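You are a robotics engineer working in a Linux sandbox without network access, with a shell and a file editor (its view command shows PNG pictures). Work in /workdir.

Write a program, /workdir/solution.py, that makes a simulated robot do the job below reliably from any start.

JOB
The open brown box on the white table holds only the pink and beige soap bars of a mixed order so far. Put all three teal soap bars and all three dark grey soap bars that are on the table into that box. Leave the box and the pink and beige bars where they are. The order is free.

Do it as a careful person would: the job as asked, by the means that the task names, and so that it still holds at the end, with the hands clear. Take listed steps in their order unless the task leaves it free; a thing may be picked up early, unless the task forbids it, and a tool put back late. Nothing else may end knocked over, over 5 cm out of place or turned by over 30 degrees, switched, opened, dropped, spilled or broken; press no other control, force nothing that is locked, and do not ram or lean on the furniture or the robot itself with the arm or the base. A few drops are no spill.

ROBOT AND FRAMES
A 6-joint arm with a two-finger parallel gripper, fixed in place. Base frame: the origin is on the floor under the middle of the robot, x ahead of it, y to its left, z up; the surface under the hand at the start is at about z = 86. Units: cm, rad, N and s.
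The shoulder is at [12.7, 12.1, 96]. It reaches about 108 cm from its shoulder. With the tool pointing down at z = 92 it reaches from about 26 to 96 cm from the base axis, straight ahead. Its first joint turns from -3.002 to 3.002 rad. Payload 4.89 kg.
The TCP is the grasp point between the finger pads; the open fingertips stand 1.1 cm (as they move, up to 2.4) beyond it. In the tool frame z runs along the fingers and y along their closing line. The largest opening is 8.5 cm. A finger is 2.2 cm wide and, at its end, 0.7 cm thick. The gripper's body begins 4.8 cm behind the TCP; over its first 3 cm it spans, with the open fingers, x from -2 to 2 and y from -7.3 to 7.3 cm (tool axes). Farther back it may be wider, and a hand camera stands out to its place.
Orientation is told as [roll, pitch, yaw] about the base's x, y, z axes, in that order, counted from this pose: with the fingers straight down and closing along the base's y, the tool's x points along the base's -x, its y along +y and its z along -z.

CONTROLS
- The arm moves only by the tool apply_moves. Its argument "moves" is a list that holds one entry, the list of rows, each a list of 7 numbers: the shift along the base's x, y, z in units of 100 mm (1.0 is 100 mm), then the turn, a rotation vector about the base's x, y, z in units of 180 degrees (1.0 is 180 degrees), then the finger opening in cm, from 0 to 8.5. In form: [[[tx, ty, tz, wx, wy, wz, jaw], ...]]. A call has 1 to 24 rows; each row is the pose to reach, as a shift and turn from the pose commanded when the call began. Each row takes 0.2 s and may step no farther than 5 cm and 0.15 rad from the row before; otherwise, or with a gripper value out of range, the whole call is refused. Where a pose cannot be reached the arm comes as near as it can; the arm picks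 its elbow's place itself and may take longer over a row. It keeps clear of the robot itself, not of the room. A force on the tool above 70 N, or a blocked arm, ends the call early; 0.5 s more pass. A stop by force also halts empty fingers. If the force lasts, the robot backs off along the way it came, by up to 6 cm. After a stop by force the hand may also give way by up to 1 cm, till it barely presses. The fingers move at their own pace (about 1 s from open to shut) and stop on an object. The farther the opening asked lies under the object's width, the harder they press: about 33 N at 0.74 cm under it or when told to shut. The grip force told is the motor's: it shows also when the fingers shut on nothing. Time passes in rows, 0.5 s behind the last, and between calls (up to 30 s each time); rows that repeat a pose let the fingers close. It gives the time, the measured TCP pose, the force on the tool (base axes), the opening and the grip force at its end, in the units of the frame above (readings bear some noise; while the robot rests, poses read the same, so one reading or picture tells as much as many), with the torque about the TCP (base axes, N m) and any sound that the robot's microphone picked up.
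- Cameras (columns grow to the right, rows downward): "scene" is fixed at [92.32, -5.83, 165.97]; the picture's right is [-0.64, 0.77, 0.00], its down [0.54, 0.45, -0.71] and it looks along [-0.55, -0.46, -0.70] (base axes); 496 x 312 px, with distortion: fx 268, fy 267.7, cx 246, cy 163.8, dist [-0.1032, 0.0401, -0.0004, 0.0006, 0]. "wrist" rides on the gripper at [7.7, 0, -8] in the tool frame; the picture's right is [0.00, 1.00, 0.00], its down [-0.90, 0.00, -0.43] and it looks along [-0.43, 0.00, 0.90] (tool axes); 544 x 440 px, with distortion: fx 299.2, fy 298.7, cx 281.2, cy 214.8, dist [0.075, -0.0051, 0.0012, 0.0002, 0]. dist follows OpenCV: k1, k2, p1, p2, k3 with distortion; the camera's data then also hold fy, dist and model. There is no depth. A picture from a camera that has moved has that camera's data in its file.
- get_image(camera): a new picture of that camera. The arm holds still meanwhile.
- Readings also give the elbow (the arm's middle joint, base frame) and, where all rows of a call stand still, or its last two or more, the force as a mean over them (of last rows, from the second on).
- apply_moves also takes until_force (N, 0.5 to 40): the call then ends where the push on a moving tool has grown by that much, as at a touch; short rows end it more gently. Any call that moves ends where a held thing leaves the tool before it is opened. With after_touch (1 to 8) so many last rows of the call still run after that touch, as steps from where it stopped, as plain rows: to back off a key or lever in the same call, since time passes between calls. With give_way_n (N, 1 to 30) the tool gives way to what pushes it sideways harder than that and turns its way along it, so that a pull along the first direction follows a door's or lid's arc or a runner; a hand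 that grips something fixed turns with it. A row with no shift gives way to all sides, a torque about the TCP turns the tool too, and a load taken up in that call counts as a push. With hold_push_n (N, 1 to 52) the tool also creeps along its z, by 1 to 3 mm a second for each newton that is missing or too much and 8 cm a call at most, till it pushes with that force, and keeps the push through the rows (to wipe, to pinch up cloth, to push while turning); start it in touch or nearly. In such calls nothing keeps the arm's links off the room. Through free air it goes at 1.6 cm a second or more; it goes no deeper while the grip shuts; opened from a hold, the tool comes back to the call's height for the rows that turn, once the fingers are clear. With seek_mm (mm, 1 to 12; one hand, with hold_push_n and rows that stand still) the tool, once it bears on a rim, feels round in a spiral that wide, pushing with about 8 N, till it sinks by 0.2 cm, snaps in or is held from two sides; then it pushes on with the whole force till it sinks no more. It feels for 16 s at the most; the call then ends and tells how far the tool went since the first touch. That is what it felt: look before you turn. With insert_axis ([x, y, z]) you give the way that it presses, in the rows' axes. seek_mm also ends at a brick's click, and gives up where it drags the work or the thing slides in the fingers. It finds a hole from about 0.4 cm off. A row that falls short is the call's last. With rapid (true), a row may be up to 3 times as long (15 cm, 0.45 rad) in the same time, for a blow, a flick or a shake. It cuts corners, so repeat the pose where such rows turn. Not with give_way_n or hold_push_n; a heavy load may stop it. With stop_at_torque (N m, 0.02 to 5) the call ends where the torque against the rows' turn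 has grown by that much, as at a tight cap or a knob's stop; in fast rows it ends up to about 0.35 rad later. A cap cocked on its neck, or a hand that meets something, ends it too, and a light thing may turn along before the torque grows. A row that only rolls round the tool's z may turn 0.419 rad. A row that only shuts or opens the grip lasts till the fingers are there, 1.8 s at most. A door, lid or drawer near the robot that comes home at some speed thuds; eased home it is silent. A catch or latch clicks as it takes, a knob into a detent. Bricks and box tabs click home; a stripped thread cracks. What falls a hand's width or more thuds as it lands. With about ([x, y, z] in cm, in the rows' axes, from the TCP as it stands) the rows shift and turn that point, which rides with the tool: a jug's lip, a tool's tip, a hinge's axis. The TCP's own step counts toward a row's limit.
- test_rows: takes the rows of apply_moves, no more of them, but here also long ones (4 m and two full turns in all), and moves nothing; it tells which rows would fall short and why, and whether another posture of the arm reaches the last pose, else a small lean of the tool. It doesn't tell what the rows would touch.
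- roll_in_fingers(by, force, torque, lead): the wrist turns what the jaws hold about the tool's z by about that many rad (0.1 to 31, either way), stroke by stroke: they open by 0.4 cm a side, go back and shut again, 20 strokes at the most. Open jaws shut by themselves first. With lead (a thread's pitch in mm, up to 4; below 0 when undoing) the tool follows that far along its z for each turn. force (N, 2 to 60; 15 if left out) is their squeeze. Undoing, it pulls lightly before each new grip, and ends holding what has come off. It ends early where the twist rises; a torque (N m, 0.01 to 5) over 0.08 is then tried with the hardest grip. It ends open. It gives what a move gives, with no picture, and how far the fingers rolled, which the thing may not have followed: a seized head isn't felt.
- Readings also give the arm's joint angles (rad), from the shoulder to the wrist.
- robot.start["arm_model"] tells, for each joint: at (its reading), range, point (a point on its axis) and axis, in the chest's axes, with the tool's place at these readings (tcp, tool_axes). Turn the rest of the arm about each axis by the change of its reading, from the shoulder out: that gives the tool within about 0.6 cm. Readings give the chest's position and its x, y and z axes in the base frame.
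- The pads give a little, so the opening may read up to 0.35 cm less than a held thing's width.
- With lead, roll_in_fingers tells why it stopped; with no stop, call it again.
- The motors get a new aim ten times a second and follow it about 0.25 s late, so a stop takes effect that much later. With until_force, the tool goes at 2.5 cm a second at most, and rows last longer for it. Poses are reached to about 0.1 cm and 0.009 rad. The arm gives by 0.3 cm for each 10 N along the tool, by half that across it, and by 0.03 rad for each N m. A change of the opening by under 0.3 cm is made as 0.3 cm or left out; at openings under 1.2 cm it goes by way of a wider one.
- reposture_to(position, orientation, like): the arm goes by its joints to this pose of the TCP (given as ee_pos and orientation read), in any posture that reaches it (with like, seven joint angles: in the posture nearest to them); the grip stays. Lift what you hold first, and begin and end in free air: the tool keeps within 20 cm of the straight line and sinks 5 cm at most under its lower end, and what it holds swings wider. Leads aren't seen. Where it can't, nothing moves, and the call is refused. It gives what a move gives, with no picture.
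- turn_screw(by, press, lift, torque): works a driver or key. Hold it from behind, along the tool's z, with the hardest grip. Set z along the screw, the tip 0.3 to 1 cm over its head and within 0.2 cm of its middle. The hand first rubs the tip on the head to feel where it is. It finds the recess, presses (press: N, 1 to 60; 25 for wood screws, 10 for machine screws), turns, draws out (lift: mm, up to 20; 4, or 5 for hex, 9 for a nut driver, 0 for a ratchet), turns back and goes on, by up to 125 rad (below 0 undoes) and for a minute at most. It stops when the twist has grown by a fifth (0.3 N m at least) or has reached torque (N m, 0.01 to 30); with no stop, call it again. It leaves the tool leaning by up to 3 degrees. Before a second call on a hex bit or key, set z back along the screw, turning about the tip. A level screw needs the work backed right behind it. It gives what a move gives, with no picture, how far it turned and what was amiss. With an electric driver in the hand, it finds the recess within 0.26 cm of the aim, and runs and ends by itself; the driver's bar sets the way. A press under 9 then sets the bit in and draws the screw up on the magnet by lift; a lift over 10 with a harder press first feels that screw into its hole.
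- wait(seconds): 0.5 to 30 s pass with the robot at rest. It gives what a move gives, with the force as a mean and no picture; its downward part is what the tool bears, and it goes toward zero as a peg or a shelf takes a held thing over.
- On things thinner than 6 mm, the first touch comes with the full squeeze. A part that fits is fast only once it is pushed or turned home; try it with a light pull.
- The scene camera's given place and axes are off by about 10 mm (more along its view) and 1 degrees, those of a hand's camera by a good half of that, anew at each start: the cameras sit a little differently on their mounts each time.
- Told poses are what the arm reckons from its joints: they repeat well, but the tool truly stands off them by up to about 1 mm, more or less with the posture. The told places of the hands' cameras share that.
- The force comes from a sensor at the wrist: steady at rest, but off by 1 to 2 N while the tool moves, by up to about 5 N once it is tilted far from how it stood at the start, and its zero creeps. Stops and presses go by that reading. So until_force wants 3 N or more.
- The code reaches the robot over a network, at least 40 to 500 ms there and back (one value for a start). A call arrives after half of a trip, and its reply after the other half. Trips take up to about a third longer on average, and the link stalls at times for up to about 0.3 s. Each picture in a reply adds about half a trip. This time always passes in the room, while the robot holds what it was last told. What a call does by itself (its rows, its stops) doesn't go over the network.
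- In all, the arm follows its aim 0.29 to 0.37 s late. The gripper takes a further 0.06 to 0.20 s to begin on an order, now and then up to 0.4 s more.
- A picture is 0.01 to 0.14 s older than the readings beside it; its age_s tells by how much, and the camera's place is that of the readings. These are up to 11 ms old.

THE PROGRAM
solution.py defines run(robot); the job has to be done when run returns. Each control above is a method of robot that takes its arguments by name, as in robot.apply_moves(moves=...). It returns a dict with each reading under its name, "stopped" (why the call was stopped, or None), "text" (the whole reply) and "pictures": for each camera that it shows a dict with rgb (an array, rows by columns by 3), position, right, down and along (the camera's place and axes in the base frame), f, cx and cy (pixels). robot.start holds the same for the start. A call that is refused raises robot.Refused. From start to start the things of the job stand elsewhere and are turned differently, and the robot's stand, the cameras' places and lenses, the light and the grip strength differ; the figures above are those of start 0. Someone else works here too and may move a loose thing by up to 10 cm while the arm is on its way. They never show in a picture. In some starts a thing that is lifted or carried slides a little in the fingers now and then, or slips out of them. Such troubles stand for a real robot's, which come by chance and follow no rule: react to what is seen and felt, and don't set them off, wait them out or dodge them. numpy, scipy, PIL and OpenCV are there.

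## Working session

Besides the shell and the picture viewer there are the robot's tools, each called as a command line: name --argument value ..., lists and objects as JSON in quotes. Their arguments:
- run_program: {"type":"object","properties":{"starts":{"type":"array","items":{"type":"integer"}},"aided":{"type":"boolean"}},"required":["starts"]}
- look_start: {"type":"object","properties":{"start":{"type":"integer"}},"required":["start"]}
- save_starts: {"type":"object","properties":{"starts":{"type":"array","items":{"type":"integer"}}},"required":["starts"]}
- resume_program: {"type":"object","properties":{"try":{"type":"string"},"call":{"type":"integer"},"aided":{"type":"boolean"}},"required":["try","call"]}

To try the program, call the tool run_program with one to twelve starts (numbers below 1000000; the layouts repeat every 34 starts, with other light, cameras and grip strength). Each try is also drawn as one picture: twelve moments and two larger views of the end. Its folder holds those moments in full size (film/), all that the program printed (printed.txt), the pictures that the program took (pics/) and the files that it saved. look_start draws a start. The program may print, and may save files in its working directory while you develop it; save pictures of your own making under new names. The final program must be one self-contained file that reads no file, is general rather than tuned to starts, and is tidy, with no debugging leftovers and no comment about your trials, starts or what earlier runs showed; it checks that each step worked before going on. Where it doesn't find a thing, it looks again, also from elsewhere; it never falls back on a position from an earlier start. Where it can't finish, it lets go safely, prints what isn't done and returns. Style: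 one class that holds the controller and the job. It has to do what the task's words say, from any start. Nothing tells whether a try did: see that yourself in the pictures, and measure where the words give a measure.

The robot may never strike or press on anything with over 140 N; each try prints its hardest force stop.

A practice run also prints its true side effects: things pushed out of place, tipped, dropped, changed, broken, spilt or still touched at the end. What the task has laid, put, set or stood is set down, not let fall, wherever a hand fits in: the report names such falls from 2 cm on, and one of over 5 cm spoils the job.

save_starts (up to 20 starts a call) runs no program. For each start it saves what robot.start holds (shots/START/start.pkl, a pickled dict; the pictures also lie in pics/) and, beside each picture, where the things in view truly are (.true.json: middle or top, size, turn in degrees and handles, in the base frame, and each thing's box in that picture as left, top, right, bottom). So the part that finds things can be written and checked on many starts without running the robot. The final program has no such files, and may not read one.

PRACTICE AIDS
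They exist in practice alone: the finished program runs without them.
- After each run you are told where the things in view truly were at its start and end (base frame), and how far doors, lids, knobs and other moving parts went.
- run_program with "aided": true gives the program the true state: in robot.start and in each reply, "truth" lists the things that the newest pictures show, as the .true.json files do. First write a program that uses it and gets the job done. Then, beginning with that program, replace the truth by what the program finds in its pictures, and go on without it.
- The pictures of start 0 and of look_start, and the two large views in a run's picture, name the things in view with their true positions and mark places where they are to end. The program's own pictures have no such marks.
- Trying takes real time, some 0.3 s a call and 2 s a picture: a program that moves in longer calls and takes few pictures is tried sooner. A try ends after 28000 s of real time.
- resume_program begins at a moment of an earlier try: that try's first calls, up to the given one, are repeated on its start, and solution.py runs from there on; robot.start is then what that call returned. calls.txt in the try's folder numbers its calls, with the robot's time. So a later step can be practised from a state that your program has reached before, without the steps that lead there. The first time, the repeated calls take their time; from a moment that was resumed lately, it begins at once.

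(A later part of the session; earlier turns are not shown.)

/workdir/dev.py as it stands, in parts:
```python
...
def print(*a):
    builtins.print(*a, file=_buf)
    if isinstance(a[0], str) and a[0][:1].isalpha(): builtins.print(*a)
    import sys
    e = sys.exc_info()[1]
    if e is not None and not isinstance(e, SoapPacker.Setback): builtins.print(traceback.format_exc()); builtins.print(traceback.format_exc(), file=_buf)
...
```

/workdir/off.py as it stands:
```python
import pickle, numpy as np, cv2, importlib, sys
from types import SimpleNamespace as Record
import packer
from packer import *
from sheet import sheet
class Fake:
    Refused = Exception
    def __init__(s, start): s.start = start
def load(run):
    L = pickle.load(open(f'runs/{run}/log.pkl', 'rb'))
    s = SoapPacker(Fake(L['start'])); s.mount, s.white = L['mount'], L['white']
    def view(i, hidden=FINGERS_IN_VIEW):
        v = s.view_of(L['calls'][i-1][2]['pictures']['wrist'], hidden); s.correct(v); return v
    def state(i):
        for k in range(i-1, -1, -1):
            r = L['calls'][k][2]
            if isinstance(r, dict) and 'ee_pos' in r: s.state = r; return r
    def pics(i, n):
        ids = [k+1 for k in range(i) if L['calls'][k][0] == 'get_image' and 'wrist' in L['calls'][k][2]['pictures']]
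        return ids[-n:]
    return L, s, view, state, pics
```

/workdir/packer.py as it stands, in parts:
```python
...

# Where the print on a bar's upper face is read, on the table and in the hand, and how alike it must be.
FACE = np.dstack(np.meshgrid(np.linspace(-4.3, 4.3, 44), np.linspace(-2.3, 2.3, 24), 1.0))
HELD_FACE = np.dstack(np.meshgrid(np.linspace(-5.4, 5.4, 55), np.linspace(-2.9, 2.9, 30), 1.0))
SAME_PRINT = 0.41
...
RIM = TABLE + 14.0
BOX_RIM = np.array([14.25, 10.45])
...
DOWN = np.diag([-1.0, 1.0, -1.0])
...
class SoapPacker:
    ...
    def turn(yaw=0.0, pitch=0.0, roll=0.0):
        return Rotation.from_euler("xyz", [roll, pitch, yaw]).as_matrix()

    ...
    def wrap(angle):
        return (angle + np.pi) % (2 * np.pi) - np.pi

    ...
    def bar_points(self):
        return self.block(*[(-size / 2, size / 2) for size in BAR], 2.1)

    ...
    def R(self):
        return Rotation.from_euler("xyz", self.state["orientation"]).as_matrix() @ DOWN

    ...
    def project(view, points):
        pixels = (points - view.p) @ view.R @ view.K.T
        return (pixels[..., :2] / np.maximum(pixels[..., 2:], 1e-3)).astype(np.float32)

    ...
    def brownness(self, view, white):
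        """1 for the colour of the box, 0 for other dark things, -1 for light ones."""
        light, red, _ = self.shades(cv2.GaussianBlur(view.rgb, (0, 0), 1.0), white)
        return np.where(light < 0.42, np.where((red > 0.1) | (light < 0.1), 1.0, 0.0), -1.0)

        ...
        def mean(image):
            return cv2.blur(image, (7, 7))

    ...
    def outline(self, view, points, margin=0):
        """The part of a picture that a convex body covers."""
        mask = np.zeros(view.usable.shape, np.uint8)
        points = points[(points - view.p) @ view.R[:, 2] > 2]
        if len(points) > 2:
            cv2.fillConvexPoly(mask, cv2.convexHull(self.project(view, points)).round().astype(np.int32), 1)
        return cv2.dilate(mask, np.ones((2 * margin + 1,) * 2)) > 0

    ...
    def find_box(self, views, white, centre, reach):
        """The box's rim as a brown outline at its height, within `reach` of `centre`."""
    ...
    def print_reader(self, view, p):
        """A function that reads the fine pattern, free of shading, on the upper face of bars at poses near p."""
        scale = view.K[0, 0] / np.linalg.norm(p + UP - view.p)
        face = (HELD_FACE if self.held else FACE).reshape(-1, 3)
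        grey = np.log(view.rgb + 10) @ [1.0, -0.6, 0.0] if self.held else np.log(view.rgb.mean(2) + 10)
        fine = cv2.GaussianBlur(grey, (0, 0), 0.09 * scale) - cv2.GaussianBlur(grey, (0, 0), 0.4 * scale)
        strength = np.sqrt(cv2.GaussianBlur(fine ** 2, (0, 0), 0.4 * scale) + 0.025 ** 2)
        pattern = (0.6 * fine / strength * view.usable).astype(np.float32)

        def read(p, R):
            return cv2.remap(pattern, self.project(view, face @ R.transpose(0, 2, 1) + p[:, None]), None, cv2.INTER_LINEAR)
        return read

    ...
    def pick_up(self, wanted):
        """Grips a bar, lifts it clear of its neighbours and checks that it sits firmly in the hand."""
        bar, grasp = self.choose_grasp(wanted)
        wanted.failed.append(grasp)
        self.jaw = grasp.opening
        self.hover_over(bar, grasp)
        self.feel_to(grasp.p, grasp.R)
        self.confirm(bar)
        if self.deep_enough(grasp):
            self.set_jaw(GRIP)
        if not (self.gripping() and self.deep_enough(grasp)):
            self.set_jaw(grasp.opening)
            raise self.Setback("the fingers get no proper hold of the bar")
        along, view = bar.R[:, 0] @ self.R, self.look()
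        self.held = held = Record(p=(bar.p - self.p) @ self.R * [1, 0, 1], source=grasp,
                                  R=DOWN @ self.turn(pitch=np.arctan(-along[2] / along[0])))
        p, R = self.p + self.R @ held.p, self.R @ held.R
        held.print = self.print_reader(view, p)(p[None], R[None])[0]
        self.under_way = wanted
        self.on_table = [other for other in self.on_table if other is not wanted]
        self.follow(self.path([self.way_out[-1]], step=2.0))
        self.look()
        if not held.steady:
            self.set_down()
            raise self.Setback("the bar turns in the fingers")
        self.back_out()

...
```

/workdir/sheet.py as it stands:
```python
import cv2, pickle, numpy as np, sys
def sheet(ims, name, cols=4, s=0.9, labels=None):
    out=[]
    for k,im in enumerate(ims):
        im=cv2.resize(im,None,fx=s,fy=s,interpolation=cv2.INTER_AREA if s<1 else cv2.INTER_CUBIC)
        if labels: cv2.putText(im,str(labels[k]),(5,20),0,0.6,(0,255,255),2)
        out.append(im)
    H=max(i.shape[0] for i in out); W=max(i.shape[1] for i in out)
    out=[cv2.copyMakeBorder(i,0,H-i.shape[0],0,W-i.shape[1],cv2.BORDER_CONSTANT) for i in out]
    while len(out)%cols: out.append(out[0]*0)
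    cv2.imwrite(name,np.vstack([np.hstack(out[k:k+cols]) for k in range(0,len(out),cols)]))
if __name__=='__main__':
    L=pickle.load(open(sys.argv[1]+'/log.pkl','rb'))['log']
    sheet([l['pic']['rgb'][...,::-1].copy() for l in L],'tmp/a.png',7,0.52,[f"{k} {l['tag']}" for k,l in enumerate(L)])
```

```bash
cd /workdir; python3 - <<'E'
s=open('packer.py').read()
def rep(a,b):
    global s
    assert s.count(a)==1,(s.count(a),a)
    s=s.replace(a,b)
rep('''# Where the print on a bar's upper face is read, on the table and in the hand, and how alike it must be.''',
'''# Where the print on a bar's upper face is read, and how alike two readings of it must be.''')
rep('HELD_FACE = ','WHOLE_FACE = ')
rep('''        face = (HELD_FACE if self.held else FACE).reshape(-1, 3)
        grey = np.log(view.rgb + 10) @ [1.0, -0.6, 0.0] if self.held else np.log(view.rgb.mean(2) + 10)
''','''        face, grey = FACE.reshape(-1, 3), np.log(view.rgb.mean(2) + 10)
        if self.held and self.held.colour == "teal":  # its print can be faint, so its edges and hue count too
            face, grey = WHOLE_FACE.reshape(-1, 3), np.log(view.rgb + 10) @ [1.0, -0.6, 0.0]
''')
rep('''Record(p=(bar.p - self.p) @ self.R * [1, 0, 1], source=grasp,
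''','''Record(colour=bar.colour, source=grasp, p=(bar.p - self.p) @ self.R * [1, 0, 1],
''')
open('packer.py','w').write(s)
E
cat packer.py dev.py > solution.py; python3 -c "import solution"; awk 'length>130' packer.py | wc -l
```

```text
0
```

run_program --starts '[33,59,52,41,66,53]'

```text
start 33: the program ran to its end; ended at 535 s after 328 calls; force stops 0; side effects: bar charcoal was dropped, not set down; soap bar was let fall 22 cm into its place; picture: runs/014_start33/film.png
truly, at the start (base frame, cm): soap bar middle [41.0, -73.7, 87.0], turned 37.0 degrees; storage box middle [21.9, -57.3, 93.0], turned -135.0 degrees; soap bar middle [31.7, -31.7, 87.0], turned -45.0 degrees; soap bar middle [59.8, -43.4, 89.1], turned -167.0 degrees; soap bar middle [65.4, -48.9, 89.1], turned 23.0 degrees; soap bar middle [76.6, -41.1, 89.1], turned 160.0 degrees; soap bar middle [69.4, -56.8, 88.6], turned 167.0 degrees; right box-two latch middle [11.4, -67.8, 98.2], turned to 170.0 degrees (shut 0.0, open 170.0); left box-two latch middle [32.4, -46.8, 98.2], turned to 170.0 degrees (shut 0.0, open 170.0); soap bar middle [15.3, -59.0, 87.3], turned -135.0 degrees; soap bar middle [23.6, -50.7, 87.3], turned -135.0 degrees; soap bar middle [20.2, -63.9, 87.3], turned -135.0 degrees; soap bar middle [28.5, -55.6, 87.3], turned -135.0 degrees
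truly, at the end (base frame, cm): soap bar middle [17.8, -59.6, 91.5], turned -28.0 degrees; storage box middle [21.9, -57.2, 93.0], turned -135.0 degrees; soap bar middle [25.6, -55.4, 91.5], turned -45.0 degrees; soap bar middle [24.7, -54.4, 93.6], turned 135.0 degrees; soap bar middle [17.7, -59.3, 93.6], turned 135.0 degrees; soap bar middle [24.7, -54.5, 89.4], turned 135.0 degrees; soap bar middle [19.3, -60.8, 89.4], turned 134.0 degrees; right box-two latch middle [11.4, -67.7, 98.2], turned to 170.0 degrees (shut 0.0, open 170.0); left box-two latch middle [32.4, -46.8, 98.2], turned to 170.0 degrees (shut 0.0, open 170.0); soap bar middle [20.2, -63.9, 87.3], turned -135.0 degrees; soap bar middle [28.5, -55.6, 87.3], turned -135.0 degrees; soap bar middle [15.3, -59.0, 87.3], turned -135.0 degrees; soap bar middle [23.6, -50.7, 87.3], turned -135.0 degrees; soap bar middle [59.0, -75.7, 89.1], turned 178.0 degrees; soap bar middle [57.7, -50.7, 87.0], turned 151.0 degrees
truly, parts that move: right box-two latch turns from 0 (shut) to 170 (open) degrees: 170 at the start, 170 to 170 on the way, 170 at the end; left box-two latch turns from 0 (shut) to 170 (open) degrees: 170 at the start, 170 to 170 on the way, 170 at the end
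Looking again: a teal bar is hemmed in, others go first.
Looking again: a teal bar is hemmed in, others go first.
Looking again: the bar has slipped out of the fingers.
Done: all teal and dark grey bars lie in the box.
cpu 88

start 59: the program ran to its end; ended at 786 s after 384 calls; force stops 0; side effects: none; picture: runs/014_start59/film.png
truly, at the start (base frame, cm): soap bar middle [33.9, -74.0, 87.0], turned -32.0 degrees; storage box middle [18.4, -53.7, 93.0], turned -135.0 degrees; soap bar middle [17.9, -26.7, 87.0], turned 97.0 degrees; soap bar middle [56.3, -39.9, 89.1], turned -167.0 degrees; soap bar middle [61.9, -45.4, 89.1], turned 23.0 degrees; soap bar middle [73.0, -37.5, 89.1], turned 160.0 degrees; soap bar middle [65.9, -53.2, 88.6], turned 167.0 degrees; right box-two latch middle [7.9, -64.2, 98.2], turned to 170.0 degrees (shut 0.0, open 170.0); left box-two latch middle [28.9, -43.2, 98.2], turned to 170.0 degrees (shut 0.0, open 170.0); soap bar middle [11.8, -55.4, 87.3], turned -135.0 degrees; soap bar middle [20.1, -47.1, 87.3], turned -135.0 degrees; soap bar middle [16.7, -60.3, 87.3], turned -135.0 degrees; soap bar middle [25.0, -52.1, 87.3], turned -135.0 degrees
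truly, at the end (base frame, cm): soap bar middle [15.9, -56.9, 91.5], turned -45.0 degrees; storage box middle [18.4, -53.7, 93.0], turned -135.0 degrees; soap bar middle [21.4, -50.6, 91.5], turned 136.0 degrees; soap bar middle [20.9, -50.1, 93.6], turned -45.0 degrees; soap bar middle [15.3, -56.8, 93.6], turned -45.0 degrees; soap bar middle [21.4, -50.7, 89.4], turned 136.0 degrees; soap bar middle [14.6, -55.7, 89.4], turned 136.0 degrees; right box-two latch middle [7.9, -64.2, 98.2], turned to 170.0 degrees (shut 0.0, open 170.0); left box-two latch middle [28.9, -43.2, 98.2], turned to 170.0 degrees (shut 0.0, open 170.0); soap bar middle [16.7, -60.3, 87.3], turned -135.0 degrees; soap bar middle [25.0, -52.1, 87.3], turned -135.0 degrees; soap bar middle [11.8, -55.4, 87.3], turned -135.0 degrees; soap bar middle [20.1, -47.1, 87.3], turned -135.0 degrees; soap bar middle [55.5, -72.1, 89.1], turned 178.0 degrees; soap bar middle [54.2, -47.2, 87.0], turned 151.0 degrees
truly, parts that move: right box-two latch turns from 0 (shut) to 170 (open) degrees: 170 at the start, 170 to 170 on the way, 170 at the end; left box-two latch turns from 0 (shut) to 170 (open) degrees: 170 at the start, 170 to 170 on the way, 170 at the end
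Looking again: a teal bar is hemmed in, others go first.
Looking again: a teal bar is hemmed in, others go first.
Looking again: the bar has slipped out of the fingers.
Looking again: the bar has slipped out of the fingers.
Done: all teal and dark grey bars lie in the box.
cpu 109

start 52: the program ran to its end; ended at 577 s after 325 calls; force stops 0; side effects: none; picture: runs/014_start52/film.png
truly, at the start (base frame, cm): soap bar middle [44.1, -76.6, 87.0], turned 138.0 degrees; storage box middle [25.5, -60.8, 93.0], turned -135.0 degrees; soap bar middle [31.4, -38.6, 87.0], turned 131.0 degrees; soap bar middle [63.3, -47.0, 89.1], turned -167.0 degrees; soap bar middle [68.9, -52.4, 89.1], turned 23.0 degrees; soap bar middle [80.1, -44.6, 89.1], turned 160.0 degrees; soap bar middle [72.9, -60.3, 88.6], turned 167.0 degrees; right box-two latch middle [15.0, -71.3, 98.2], turned to 170.0 degrees (shut 0.0, open 170.0); left box-two latch middle [36.0, -50.3, 98.2], turned to 170.0 degrees (shut 0.0, open 170.0); soap bar middle [18.9, -62.5, 87.3], turned -135.0 degrees; soap bar middle [27.1, -54.2, 87.3], turned -135.0 degrees; soap bar middle [23.8, -67.4, 87.3], turned -135.0 degrees
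truly, at the end (base frame, cm): soap bar middle [29.1, -58.5, 91.5], turned 135.0 degrees; storage box middle [25.5, -60.8, 93.0], turned -135.0 degrees; soap bar middle [22.5, -63.9, 93.6], turned 136.0 degrees; soap bar middle [29.1, -58.5, 89.4], turned 135.0 degrees; soap bar middle [27.4, -56.8, 93.6], turned 136.0 degrees; soap bar middle [23.2, -64.6, 91.5], turned 135.0 degrees; right box-two latch middle [15.0, -71.3, 98.2], turned to 170.0 degrees (shut 0.0, open 170.0); left box-two latch middle [36.0, -50.3, 98.2], turned to 170.0 degrees (shut 0.0, open 170.0); soap bar middle [23.8, -67.4, 87.3], turned -135.0 degrees; soap bar middle [32.1, -59.1, 87.3], turned -135.0 degrees; soap bar middle [18.9, -62.5, 87.3], turned -135.0 degrees; soap bar middle [27.2, -54.2, 87.3], turned -135.0 degrees; soap bar middle [62.6, -79.2, 89.1], turned 178.0 degrees; soap bar middle [61.3, -54.3, 87.0], turned 151.0 degrees
truly, parts that move: right box-two latch turns from 0 (shut) to 170 (open) degrees: 170 at the start, 170 to 170 on the way, 170 at the end; left box-two latch turns from 0 (shut) to 170 (open) degrees: 170 at the start, 170 to 170 on the way, 170 at the end
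Looking again: a teal bar is hemmed in, others go first.
Done: all teal and dark grey bars lie in the box.
cpu 85

start 41: the program ran to its end; ended at 645 s after 333 calls; force stops 0; side effects: none; picture: runs/014_start41/film.png
truly, at the start (base frame, cm): soap bar middle [35.4, -76.3, 87.0], turned -43.0 degrees; storage box middle [21.9, -57.3, 93.0], turned -135.0 degrees; soap bar middle [32.7, -34.9, 87.0], turned -167.0 degrees; soap bar middle [59.8, -43.4, 89.1], turned -167.0 degrees; soap bar middle [65.4, -48.9, 89.1], turned 23.0 degrees; soap bar middle [76.6, -41.1, 89.1], turned 160.0 degrees; soap bar middle [69.4, -56.8, 88.6], turned 167.0 degrees; right box-two latch middle [11.4, -67.8, 98.2], turned to 170.0 degrees (shut 0.0, open 170.0); left box-two latch middle [32.4, -46.8, 98.2], turned to 170.0 degrees (shut 0.0, open 170.0); soap bar middle [15.3, -59.0, 87.3], turned -135.0 degrees; soap bar middle [20.2, -63.9, 87.3], turned -135.0 degrees; soap bar middle [23.6, -50.7, 87.3], turned -135.0 degrees; soap bar middle [28.5, -55.6, 87.3], turned -135.0 degrees
truly, at the end (base frame, cm): soap bar middle [19.6, -60.5, 91.5], turned -45.0 degrees; storage box middle [21.9, -57.3, 93.0], turned -135.0 degrees; soap bar middle [25.0, -54.3, 91.5], turned 135.0 degrees; soap bar middle [19.2, -60.2, 93.6], turned 135.0 degrees; soap bar middle [25.6, -53.8, 93.6], turned -44.0 degrees; soap bar middle [24.8, -53.8, 89.4], turned 135.0 degrees; right box-two latch middle [11.4, -67.8, 98.2], turned to 170.0 degrees (shut 0.0, open 170.0); left box-two latch middle [32.4, -46.8, 98.2], turned to 170.0 degrees (shut 0.0, open 170.0); soap bar middle [20.3, -63.9, 87.3], turned -135.0 degrees; soap bar middle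 [28.5, -55.6, 87.3], turned -135.0 degrees; soap bar middle [15.3, -59.0, 87.3], turned -135.0 degrees; soap bar middle [23.6, -50.7, 87.3], turned -135.0 degrees; soap bar middle [59.0, -75.7, 89.1], turned 178.0 degrees; soap bar middle [57.7, -50.7, 87.0], turned 151.0 degrees
truly, parts that move: right box-two latch turns from 0 (shut) to 170 (open) degrees: 170 at the start, 170 to 170 on the way, 170 at the end; left box-two latch turns from 0 (shut) to 170 (open) degrees: 170 at the start, 170 to 170 on the way, 170 at the end
Looking again: a teal bar is hemmed in, others go first.
Looking again: a teal bar is hemmed in, others go first.
Done: all teal and dark grey bars lie in the box.
cpu 89

start 66: the program ran to its end; ended at 644 s after 333 calls; force stops 0; side effects: none; picture: runs/014_start66/film.png
truly, at the start (base frame, cm): soap bar middle [44.4, -71.0, 87.0], turned -145.0 degrees; storage box middle [21.9, -57.3, 93.0], turned -135.0 degrees; soap bar middle [26.4, -27.5, 87.0], turned -21.0 degrees; soap bar middle [59.8, -43.5, 89.1], turned -167.0 degrees; soap bar middle [65.4, -48.9, 89.1], turned 23.0 degrees; soap bar middle [76.5, -41.1, 89.1], turned 160.0 degrees; soap bar middle [69.4, -56.8, 88.6], turned 167.0 degrees; left box-two latch middle [32.4, -46.8, 98.2], turned to 170.0 degrees (shut 0.0, open 170.0); right box-two latch middle [11.4, -67.8, 98.2], turned to 170.0 degrees (shut 0.0, open 170.0); soap bar middle [23.6, -50.7, 87.3], turned -135.0 degrees; soap bar middle [15.3, -59.0, 87.3], turned -135.0 degrees; soap bar middle [28.5, -55.6, 87.3], turned -135.0 degrees; soap bar middle [20.2, -63.9, 87.3], turned -135.0 degrees
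truly, at the end (base frame, cm): soap bar middle [19.6, -60.7, 91.5], turned -45.0 degrees; storage box middle [21.9, -57.3, 93.0], turned -135.0 degrees; soap bar middle [25.2, -54.9, 91.5], turned -44.0 degrees; soap bar middle [24.8, -54.4, 93.6], turned 136.0 degrees; soap bar middle [18.5, -60.9, 93.6], turned -45.0 degrees; soap bar middle [24.8, -54.4, 89.4], turned 136.0 degrees; right box-two latch middle [11.4, -67.8, 98.2], turned to 170.0 degrees (shut 0.0, open 170.0); left box-two latch middle [32.4, -46.8, 98.2], turned to 170.0 degrees (shut 0.0, open 170.0); soap bar middle [20.2, -63.9, 87.3], turned -135.0 degrees; soap bar middle [28.5, -55.6, 87.3], turned -135.0 degrees; soap bar middle [15.3, -59.0, 87.3], turned -135.0 degrees; soap bar middle [23.6, -50.7, 87.3], turned -135.0 degrees; soap bar middle [59.0, -75.7, 89.1], turned 178.0 degrees; soap bar middle [57.7, -50.8, 87.0], turned 151.0 degrees
truly, parts that move: left box-two latch turns from 0 (shut) to 170 (open) degrees: 170 at the start, 170 to 170 on the way, 170 at the end; right box-two latch turns from 0 (shut) to 170 (open) degrees: 170 at the start, 170 to 170 on the way, 170 at the end
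Looking again: a teal bar is hemmed in, others go first.
Looking again: a teal bar is hemmed in, others go first.
Done: all teal and dark grey bars lie in the box.
cpu 94

start 53: the program ran to its end; ended at 549 s after 320 calls; force stops 0; side effects: none; picture: runs/014_start53/film.png
truly, at the start (base frame, cm): 
truly, at the end (base frame, cm): soap bar middle [23.9, -59.7, 91.5], turned -78.0 degrees; storage box middle [27.7, -57.4, 93.0], turned 12.0 degrees; soap bar middle [23.5, -58.3, 93.6], turned -78.0 degrees; soap bar middle [31.5, -55.4, 89.4], turned -79.0 degrees; soap bar middle [31.9, -56.6, 93.6], turned -79.0 degrees; soap bar middle [23.7, -58.2, 89.4], turned -79.0 degrees; soap bar middle [31.9, -56.8, 91.5], turned 102.0 degrees; left box-two latch middle [13.2, -60.4, 98.2], turned to 170.0 degrees (shut 0.0, open 170.0); right box-two latch middle [42.3, -54.4, 98.2], turned to 170.0 degrees (shut 0.0, open 170.0); soap bar middle [22.7, -62.0, 87.3], turned 12.0 degrees; soap bar middle [34.2, -59.6, 87.3], turned 12.0 degrees; soap bar middle [21.3, -55.2, 87.3], turned 12.0 degrees; soap bar middle [32.8, -52.8, 87.3], turned 12.0 degrees
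truly, parts that move: right box-two latch turns from 0 (shut) to 170 (open) degrees: 170 at the start, 170 to 170 on the way, 170 at the end; left box-two latch turns from 0 (shut) to 170 (open) degrees: 170 at the start, 170 to 170 on the way, 170 at the end
Looking again: a teal bar is hemmed in, others go first.
Done: all teal and dark grey bars lie in the box.
cpu 83
```

```bash
cd /workdir; grep -n -B16 -A5 "slipped" runs/014_start33/dev.txt | cut -c1-230; echo; grep -n -B8 -A3 "slipped" runs/014_start59/dev.txt | cut -c1-230
```

```text
78-[205 319s] growth 120.2
79-[213 329s]   bar dark grey [ 40.8  -74.02  87.15] rpy [-1. -0. 37.] s=0.92 own=0.66 con=2.96
80-[213 329s] MEASURED dark grey [ 40.8  -74.02  87.15] rpy [-1. -0. 37.] s=0.92 own=0.66 con=2.96
81-[214 329s] GRASP dark grey [ 40.8 -74.   88.2] in bar [-0.    0.    1.05] rpy [ 0.01  0.01 -2.49] open 8.40 bite 0.85 cost 0.16 gap 7.1  1.4s
82-[218 347s] match  [0.03 0.02 0.   0.   0.   0.  ] 0.93
83-[220 351s] match  [0. 0. 0. 0. 0. 0.] 0.85
84-[221 353s] jaw 4.8 [40.76, -74.04, 88.24] 6.08 26.9 [0.0, -1.3, 0.5]
85-[224 355s] match hand [0.   0.02 0.   0.   0.   0.  ] 0.97
86-[225 359s] LAY [-4.18  1.07 92.69] [-0.    0.    2.35] gap 1.42 cost 4.66
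87-[227 363s] match hand [-0.35  0.05 -0.04  0.    0.04  0.01] 0.71
88-[229 365s] match hand [ 0.12 -0.05 -0.64  0.    0.    0.  ] 0.75
89-[231 367s] match hand [0.   0.05 0.   0.   0.   0.  ] 0.74
90-[233 368s] match hand [ 0.05 -0.03  0.    0.    0.    0.  ] 0.75
91-[233 368s] box 4 [ 21.73 -57.56] 45.5 score 1.07
92-[233 368s] LAY [-4.25 -1.2  93.38] [ 0.   -0.04 -0.78] gap 1.40 cost 4.66
93-   [234] t=371.0 [20.26, -54.2, 117.09] [0.1, -1.1, -0.2] 4.84 ['heard: thud', 'stopped in row 8: the held thing left the tool; the commanded pose is now the measured one']
94:Looking again: the bar has slipped out of the fingers.
95-[243 382s] box 4 [ 21.73 -57.46] 44.5 score 1.69
96-[243 382s] growth 93.8
97-[251 393s]   bar teal [ 59.76 -43.56  89.26] rpy [ 0. -0. 13.] s=0.97 own=0.82 con=1.66
98-[251 393s]   bar teal [ 65.26 -48.97  89.21] rpy [ 0.  0. 23.] s=0.97 own=0.85 con=1.53
99-[251 393s] MEASURED teal [ 59.76 -43.56  89.26] rpy [ 0. -0. 12.] s=0.97 own=0.82 con=1.66

60-[164 318s] growth 75.0
61-[172 331s]   bar dark grey [ 34.02 -74.32  87.16] rpy [  1.   0. 149.] s=0.83 own=0.63 con=2.96
62-[172 331s] MEASURED dark grey [ 34.02 -74.32  87.16] rpy [  1.   0. 148.] s=0.83 own=0.63 con=2.96
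63-[173 331s] GRASP dark grey [ 34.  -74.3  88.2] in bar [0.   0.   1.05] rpy [-0.02 -0.01 -0.57] open 8.40 bite 0.85 cost 0.10 gap 5.0  1.2s
64-[176 346s] match  [-0.02  0.02  0.    0.    0.    0.  ] 0.93
65-[178 351s] match  [ 0.   -0.05  0.    0.    0.    0.  ] 0.87
66-[179 354s] jaw 4.8 [34.04, -74.26, 88.21] 6.11 25.0 [0.2, -0.2, 1.0]
67-   [181] t=356.9 [34.03, -74.2, 94.24] [0.3, 0.0, 0.7] 4.85 ['stopped in row 5: the held thing left the tool; the commanded pose is now the measured one']
68:Looking again: the bar has slipped out of the fingers.
69-[190 370s] box 4 [ 18.52 -53.68] 45.5 score 1.61
70-[190 370s] growth 3.8
71-[198 383s]   bar dark grey [ 33.66 -74.65  87.16] rpy [  2.   0. 149.] s=0.82 own=0.64 con=3.06
--
88-[232 456s] growth 110.4
89-[240 470s]   bar dark grey [ 17.96 -26.64  87.1 ] rpy [-1. -0. 96.] s=0.79 own=0.62 con=3.04
90-[240 470s] MEASURED dark grey [ 17.96 -26.64  87.1 ] rpy [-1. -0. 97.] s=0.79 own=0.62 con=3.04
91-[241 470s] GRASP dark grey [ 18.  -26.7  88.2] in bar [ 0.   -0.    1.05] rpy [ 0.01  0.01 -1.46] open 8.40 bite 0.85 cost 0.07 gap 4.6  1.2s
92-[244 486s] match  [0.   0.02 0.   0.   0.   0.  ] 0.89
93-[246 492s] match  [-0.02  0.    0.    0.    0.    0.  ] 0.87
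94-[247 495s] jaw 4.8 [17.94, -26.63, 88.15] 6.07 25.0 [-0.2, -0.5, 1.1]
95-   [249] t=497.3 [17.92, -26.61, 94.16] [0.1, -0.1, 0.8] 4.85 ['stopped in row 5: the held thing left the tool; the commanded pose is now the measured one']
96:Looking again: the bar has slipped out of the fingers.
97-[258 510s] box 4 [ 18.52 -53.68] 45.5 score 1.63
98-[258 510s] growth 5.4
99-[266 524s]   bar dark grey [ 18.15 -26.55  87.05] rpy [-1. -0. 96.] s=0.80 own=0.61 con=3.00
```

View /workdir/runs/014_start33/film.png

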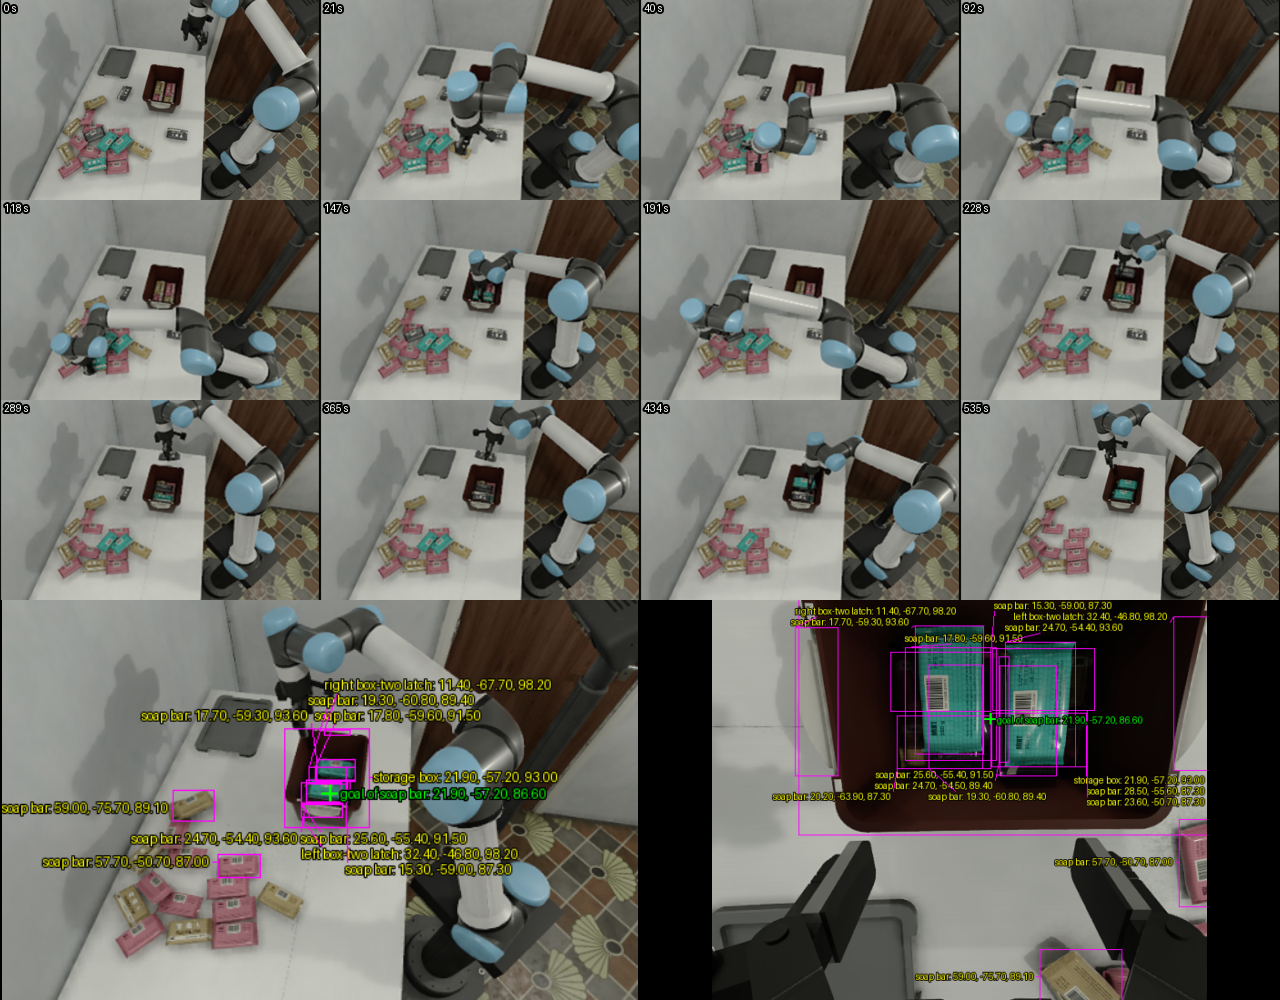

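```bash
cd /workdir; cat > t18.py <<'E'
import glob,re,numpy as np,sys
n=0;durs=[]
for d in sorted(glob.glob('runs/01[234]_*') if len(sys.argv)<2 else glob.glob('runs/%s_*'%sys.argv[1])):
    seq=None
    for l in open(d+'/dev.txt'):
        m=re.match(r'\[(\d+) (\d+)s',l)
        if 'MEASURED' in l: col=l.split()[3]
        if 'jaw 4.8' in l: t0=int(m[2]); seq=[]; tot=np.zeros(3); n+=1
        if seq is None: continue
        if 'match hand' in l:
            mv=np.array(l[l.index('hand')+6:l.rindex(']')].split(),float)
            if float(l.split()[-1])>0.41: tot=tot+mv[:3]
            seq.append('%ds:%.1f,%.1f'%(int(m[2])-t0,tot[0],tot[2]))
        if 'jaw 7.1' in l or 'slipped' in l:
            if m: durs.append(int(m[2])-t0)
            if 'slipped' in l or abs(tot[2])>0.25 or abs(tot[0])>0.4: print(d[5:],col,seq,'SLIP' if 'slipped' in l else 'down after %d'%durs[-1])
            seq=None
print(n,np.percentile(durs,[10,50,90]))
E
python3 t18.py; python3 - <<'E'
import pickle
L=pickle.load(open('/workdir/runs/014_start33/log.pkl','rb'))
for k in list(range(176,206)):
    n,kw,r=L['calls'][k]
    if isinstance(r,dict): print(k+1,n,r.get('time_s'),r.get('ee_pos'),r.get('width'),len(kw.get('moves',[[]])[0]),kw.get('until_force'))
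E
```

```text
012_start14 teal ['2s:-0.0,0.0', '13s:-0.2,-0.9', '15s:-0.2,-0.9', '17s:-0.2,-0.9', '18s:-0.1,-0.9'] down after 36
012_start14 dark ['2s:0.0,0.0', '10s:-0.2,0.0', '12s:-0.2,0.0', '14s:-0.2,-0.3', '16s:-0.2,-0.3'] down after 33
012_start14 teal [] SLIP
012_start15 dark ['2s:-0.0,0.0', '12s:-0.1,-0.3', '14s:-0.1,-0.3', '16s:-0.1,-0.3', '18s:0.0,-0.3'] down after 37
012_start6 teal ['2s:0.0,0.0', '13s:-0.1,-0.5', '16s:-0.1,-0.5', '18s:-0.1,-0.5', '20s:-0.1,-0.5'] down after 38
013_start22 teal ['2s:0.0,0.0', '10s:1.0,-0.7', '13s:1.1,-0.8', '15s:1.1,-0.8', '17s:1.1,-0.8'] down after 35
013_start22 teal ['2s:-0.1,0.0', '11s:-0.7,0.6', '14s:-0.8,0.6', '16s:-0.8,0.6', '18s:-0.7,0.6'] down after 34
013_start23 teal ['2s:0.0,0.0', '12s:0.5,0.0', '14s:0.5,0.0', '16s:0.5,0.0', '18s:0.5,0.0'] down after 37
013_start23 dark [] SLIP
013_start24 teal ['3s:0.0,0.0', '14s:0.0,-0.3', '16s:0.0,-0.3', '19s:0.0,-0.3', '21s:0.1,-0.3'] down after 40
013_start24 dark ['3s:0.1,0.0', '11s:-0.2,-0.8', '14s:-0.2,-0.9', '16s:-0.2,-0.9', '18s:-0.2,-0.9'] down after 36
013_start27 dark ['2s:0.0,0.0', '10s:0.0,-0.6', '12s:0.0,-0.6', '14s:0.1,-0.6', '16s:0.1,-0.6'] down after 32
013_start28 teal ['2s:0.1,0.0', '13s:-0.1,-0.3', '15s:-0.1,-0.7', '17s:-0.1,-0.7', '18s:-0.1,-1.0'] SLIP
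013_start28 dark ['2s:0.0,0.0', '9s:-0.1,-0.6', '11s:-0.1,-0.6', '13s:-0.1,-0.6', '15s:-0.1,-0.6'] down after 32
013_start30 teal ['2s:0.0,0.0', '13s:-0.2,-0.3', '15s:-0.1,-0.3', '17s:-0.1,-0.3', '19s:-0.1,-0.3'] down after 37
013_start30 dark ['2s:0.0,0.0', '10s:-0.1,-0.6', '12s:-0.1,-0.6', '14s:-0.2,-0.6', '16s:-0.2,-0.6'] down after 32
013_start30 dark ['2s:0.0,0.0', '12s:-0.1,-0.1', '14s:-0.1,-0.1', '16s:-0.1,-0.1', '18s:-0.1,-0.3'] down after 35
013_start31 teal ['2s:0.1,0.0', '13s:0.1,-0.3', '15s:0.1,-0.3', '18s:0.1,-0.3', '20s:0.1,-0.3'] down after 39
013_start31 dark [] SLIP
013_start31 dark ['2s:0.0,0.0', '10s:0.0,-0.5', '12s:0.0,-0.5', '14s:0.1,-0.5', '16s:0.0,-0.5'] down after 34
013_start31 teal ['2s:0.0,0.0', '19s:0.1,-0.4', '21s:0.1,-0.4', '23s:0.1,-0.4', '25s:0.1,-0.4'] down after 41
014_start33 teal ['2s:0.0,0.0', '12s:0.1,0.0', '14s:0.1,0.1', '15s:0.1,-0.4', '17s:0.1,-0.4'] down after 35
014_start33 dark ['2s:0.0,0.0', '9s:-0.1,-0.3', '11s:-0.0,-0.3', '13s:-0.0,-0.3', '14s:-0.0,-0.3'] down after 30
014_start33 dark ['2s:0.0,0.0', '10s:-0.3,-0.0', '12s:-0.2,-0.7', '14s:-0.2,-0.7', '15s:-0.2,-0.7'] SLIP
014_start41 teal ['2s:0.0,0.0', '12s:-0.3,-0.4', '14s:-0.3,-0.4', '17s:-0.3,-0.4', '19s:-0.3,-0.4'] down after 37
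014_start53 dark ['2s:0.0,0.0', '11s:0.1,-0.5', '13s:0.1,-0.5', '15s:0.1,-0.5', '16s:0.1,-0.5'] down after 33
014_start59 teal ['3s:0.0,0.0', '15s:-0.1,0.0', '17s:-0.1,0.0', '20s:0.0,-0.4', '22s:0.0,-0.4'] down after 42
014_start59 dark ['2s:0.0,0.0', '14s:-0.1,-0.4', '16s:-0.1,-0.4', '19s:-0.1,-0.4', '21s:-0.1,-0.4'] down after 42
014_start59 dark [] SLIP
014_start59 dark [] SLIP
186 [31.  35.  40.3]
177 apply_moves 278.1 [31.48, -31.71, 88.18] 8.52 18 4.5
178 get_image None None None 0 None
179 apply_moves 280.2 [31.48, -31.7, 88.19] 6.08 3 None
180 get_image None None None 0 None
181 apply_moves 282.0 [31.5, -31.72, 94.15] 6.08 5 None
182 get_image None None None 0 None
183 apply_moves 285.2 [31.49, -31.76, 106.02] 6.08 11 None
184 apply_moves 289.2 [18.17, -59.48, 117.96] 6.08 16 None
185 get_image None None None 0 None
186 apply_moves 291.0 [24.49, -54.61, 118.03] 6.08 4 None
187 get_image None None None 0 None
188 apply_moves 292.7 [27.37, -58.89, 117.98] 6.08 3 None
189 get_image None None None 0 None
190 apply_moves 294.3 [23.08, -62.43, 118.04] 6.08 3 None
191 get_image None None None 0 None
192 apply_moves 296.7 [25.44, -55.26, 113.0] 6.08 5 None
193 apply_moves 300.8 [25.46, -55.34, 104.95] 6.08 12 8.0
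194 apply_moves 306.1 [25.48, -55.34, 94.15] 6.08 23 4.5
195 apply_moves 308.7 [25.43, -55.29, 93.11] 6.08 23 4.5
196 apply_moves 310.4 [25.43, -55.29, 93.11] 7.16 3 None
197 apply_moves 312.9 [25.42, -55.28, 104.98] 7.16 9 None
198 apply_moves 314.6 [19.87, -61.36, 113.01] 8.52 5 None
199 get_image None None None 0 None
200 apply_moves 316.2 [26.34, -56.62, 113.0] 8.52 4 None
201 get_image None None None 0 None
202 apply_moves 317.6 [29.1, -60.69, 112.94] 8.52 3 None
203 get_image None None None 0 None
204 apply_moves 319.1 [24.87, -64.29, 113.01] 8.52 3 None
205 get_image None None None 0 None
206 apply_moves 324.8 [45.22, -76.58, 106.02] 8.52 14 None
```

```bash
cd /workdir; cat > t19.py <<'E'
from off import *
import glob,re,time
res=[]
for d in sorted(glob.glob('runs/014_*')+glob.glob('runs/013_start2[2-6]')+glob.glob('runs/010_start18')):
    L,s,view,state,pics=load(d[5:])
    lines=open(d+'/dev.txt').readlines(); k=0; row=[]
    for l in lines:
        m=re.match(r'\[(\d+) ',l)
        if 'MEASURED' in l:
            v=re.findall(r'\[([^\]]*)\]',l); bp=np.array(v[1].split(),float); bR=Rotation.from_euler('xyz',np.array(v[2].split(),float),degrees=True).as_matrix(); col=l.split()[3]
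        if 'jaw 4.8' in l:
            n=int(m[1]); state(n); along=bR[:,0]@s.R; k=0
            held=Record(p=(bp-s.p)@s.R*[1,0,1],R=DOWN@s.turn(pitch=np.arctan(-along[2]/along[0])))
        if 'match hand' in l:
            k+=1
            if k in (2,):
                n=int(m[1]); state(n-1); v=view(n)
                v.usable&=~s.outline(v,s.bar_points()@(s.R@held.R).T+s.p+s.R@held.p,8); v.usable[228:]=False
                box=[x for x in L['scans'] if x['call']<=n][-1]['box']
                t=time.process_time(); f=s.find_box([v],s.white,box.p,12)
                e=(f.p-box.p)@box.R
                row.append('%.1f,%.1f,%.1f(%.2f)'%(e[0],e[1],np.degrees(s.wrap(2*(f.yaw-box.yaw))/2),f.score))
    print(d[5:],' '.join(row),'%.2fs'%(time.process_time()-t),flush=True)
E
python3 t19.py
```

```text
010_start18 -1.2,0.5,-1.5(0.63) -1.0,4.8,-0.5(0.52) -0.9,-0.1,1.0(0.87) -0.7,0.1,-0.5(0.45) -0.8,-0.1,1.0(0.84) -12.6,-1.1,15.0(0.47) 0.27s
013_start22 -0.8,-0.1,0.0(0.78) -0.9,2.1,0.5(0.56) -0.8,-0.1,0.0(0.81) -0.9,2.2,0.5(0.57) -0.6,0.0,0.0(0.79) -0.8,0.0,0.0(0.83) 0.27s
013_start23 -0.7,0.0,-1.0(0.64) -1.1,4.7,2.5(0.57) -0.6,-0.1,0.0(0.84) -0.8,-0.1,0.0(0.80) -0.4,-0.1,0.0(0.83) 0.1,0.0,1.0(0.88) 0.22s
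013_start24 -0.8,-0.0,0.0(0.67) -0.9,5.4,0.0(0.50) -0.7,0.0,0.0(0.82) -0.7,0.0,0.0(0.82) -0.1,-0.1,-1.0(0.79) -0.8,-0.1,0.0(0.81) 0.24s
013_start25 -0.8,-0.1,-1.0(0.81) -1.0,4.0,0.5(0.52) -0.8,0.0,-1.0(0.81) -0.2,-0.1,0.0(0.83) -0.8,-0.1,0.0(0.85) -0.5,-0.1,0.0(0.83) 0.23s
013_start26 -0.8,4.1,0.0(0.47) -0.1,-0.1,-1.0(0.80) -0.9,3.3,0.0(0.58) -0.8,-0.1,0.0(0.79) -0.8,-0.1,0.0(0.79) 0.6,-0.1,-1.0(0.42) 0.23s
014_start33 -0.4,0.1,0.0(0.87) -0.6,-0.3,1.0(0.42) -0.6,-0.1,1.0(0.84) 0.4,-0.1,0.0(0.90) -0.6,-0.0,0.0(0.87) 0.5,-0.2,-0.5(0.48) 0.24s
014_start41 -0.4,-0.1,1.0(0.84) -0.7,2.9,-0.5(0.51) -0.4,-0.1,0.0(0.86) -0.4,-0.0,1.0(0.83) -0.1,-0.1,0.0(0.87) -0.5,0.1,-1.0(0.83) 0.24s
014_start52 -0.7,-0.0,1.0(0.68) -0.4,-0.0,1.0(0.80) -1.0,3.8,0.0(0.59) -0.6,-0.1,1.0(0.83) -0.5,-0.1,1.0(0.82) 0.7,-0.1,0.0(0.40) 0.24s
014_start53 -0.4,-0.0,-0.5(0.83) -0.6,-0.2,-0.5(0.45) -0.7,3.7,0.0(0.48) -0.5,0.0,0.0(0.86) -0.6,0.0,0.0(0.85) -0.6,3.7,0.5(0.52) 0.23s
014_start59 -0.7,0.0,-1.0(0.81) -0.8,2.9,0.0(0.53) -0.8,0.8,-1.5(0.57) -0.8,1.0,-1.0(0.58) -0.8,0.1,0.0(0.39) -0.8,0.0,-1.0(0.81) 0.23s
014_start66 -0.7,0.0,0.0(0.80) -2.0,7.2,12.0(0.33) -0.8,0.0,0.0(0.70) -0.7,0.0,0.0(0.71) -0.0,-0.0,0.0(0.85) -0.8,-0.1,0.5(0.41) 0.23s
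```

```bash
cd /workdir; cat > t20.py <<'E'
from off import *
import glob,re,time,copy
def agree(s,view,box):
    brown=np.where(view.usable,s.brownness(view,s.white),np.nan).astype(np.float32); out=[]
    for axis in (0,1):
        pairs=np.full((2,2,40,3),RIM)
        pairs[...,axis]=np.array([[1],[-1]])*(BOX_RIM[axis]+np.array([-1.6,0.8]))[:,None,None]
        pairs[...,1-axis]=np.linspace(-1,1,40)*(BOX_RIM[1-axis]-2)
        inner,outer=cv2.remap(brown,s.project(view,pairs.reshape(2,-1,3)@box.R.T+box.p),None,cv2.INTER_NEAREST,borderValue=np.nan)
        step=(inner-outer)[np.isfinite(inner-outer)]
        out.append((len(step),(step>0).mean() if len(step) else 0))
    return out
true=[];false=[]
for d in sorted(glob.glob('runs/014_*')+glob.glob('runs/013_start2[2-6]')+glob.glob('runs/010_start1[89]')):
    L,s,view,state,pics=load(d[5:])
    lines=open(d+'/dev.txt').readlines(); k=0; row=[]
    for l in lines:
        m=re.match(r'\[(\d+) ',l)
        if 'MEASURED' in l:
            v=re.findall(r'\[([^\]]*)\]',l); bp=np.array(v[1].split(),float); bR=Rotation.from_euler('xyz',np.array(v[2].split(),float),degrees=True).as_matrix(); col=l.split()[3]
        if 'jaw 4.8' in l:
            n=int(m[1]); state(n); along=bR[:,0]@s.R; k=0
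            held=Record(p=(bp-s.p)@s.R*[1,0,1],R=DOWN@s.turn(pitch=np.arctan(-along[2]/along[0])))
        if 'match hand' in l:
            k+=1
            if k in (2,):
                n=int(m[1]); state(n-1); v=view(n)
                v.usable&=~s.outline(v,s.bar_points()@(s.R@held.R).T+s.p+s.R@held.p,8); v.usable[228:]=False
                box=[x for x in L['scans'] if x['call']<=n][-1]['box']
                a=agree(s,v,box); row.append('%d:%.2f/%d:%.2f'%(*a[0],*a[1])); true.append(min(a[0][1],a[1][1]))
                for ang in np.arange(8)*np.pi/4:
                    b=copy.copy(box); b.p=box.p+box.R@s.turn(ang)[:,0]*2.5; a=agree(s,v,b); false.append(min(a[0][1],a[1][1]))
    print(d[5:],' '.join(row),flush=True)
print(np.round(np.sort(true)[:12],2),np.round(np.sort(false)[-40:],2),len(false))
E
python3 t20.py
```

```text
010_start18 23:1.00/9:1.00 23:1.00/7:1.00 24:1.00/40:1.00 23:1.00/11:1.00 24:1.00/40:1.00 43:0.00/40:0.23
010_start19 
013_start22 25:1.00/40:1.00 22:1.00/7:1.00 26:1.00/40:1.00 22:1.00/7:1.00 43:1.00/40:1.00 25:1.00/40:1.00
013_start23 24:1.00/10:1.00 24:1.00/8:1.00 25:1.00/40:1.00 25:1.00/40:1.00 46:1.00/40:1.00 37:1.00/40:1.00
013_start24 21:1.00/7:1.00 21:1.00/4:1.00 25:1.00/40:1.00 24:1.00/40:1.00 42:1.00/40:1.00 23:1.00/40:1.00
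013_start25 23:1.00/40:1.00 21:1.00/5:1.00 22:1.00/11:1.00 43:1.00/40:1.00 23:1.00/40:1.00 30:1.00/40:1.00
013_start26 22:1.00/7:1.00 42:1.00/40:1.00 22:1.00/12:1.00 23:1.00/40:1.00 25:1.00/40:1.00 22:1.00/9:1.00
014_start33 25:1.00/40:1.00 25:1.00/5:1.00 27:1.00/40:1.00 26:1.00/40:1.00 49:1.00/40:1.00 25:1.00/9:1.00
014_start41 25:1.00/40:1.00 22:1.00/9:1.00 23:1.00/40:1.00 27:1.00/40:1.00 44:1.00/40:1.00 30:1.00/40:1.00
014_start52 21:1.00/8:1.00 42:1.00/40:1.00 21:1.00/4:1.00 24:1.00/40:1.00 42:1.00/40:1.00 21:1.00/8:1.00
014_start53 24:1.00/40:1.00 24:1.00/10:1.00 24:1.00/8:1.00 24:1.00/40:1.00 24:1.00/40:1.00 24:1.00/10:1.00
014_start59 22:1.00/9:1.00 23:1.00/9:1.00 22:1.00/6:1.00 23:1.00/6:1.00 22:1.00/6:1.00 22:1.00/9:1.00
014_start66 22:1.00/40:1.00 22:1.00/5:1.00 22:1.00/8:1.00 22:1.00/8:1.00 44:1.00/40:1.00 22:1.00/7:1.00
[0. 1. 1. 1. 1. 1. 1. 1. 1. 1. 1. 1.] [0.02 0.02 0.02 0.02 0.02 0.02 0.02 0.03 0.03 0.03 0.04 0.04 0.05 0.05
 0.06 0.06 0.07 0.08 0.08 0.08 0.08 0.09 0.09 0.1  0.1  0.1  0.11 0.11
 0.11 0.12 0.12 0.14 0.14 0.15 0.2  0.22 0.22 0.25 0.25 0.29] 576
```

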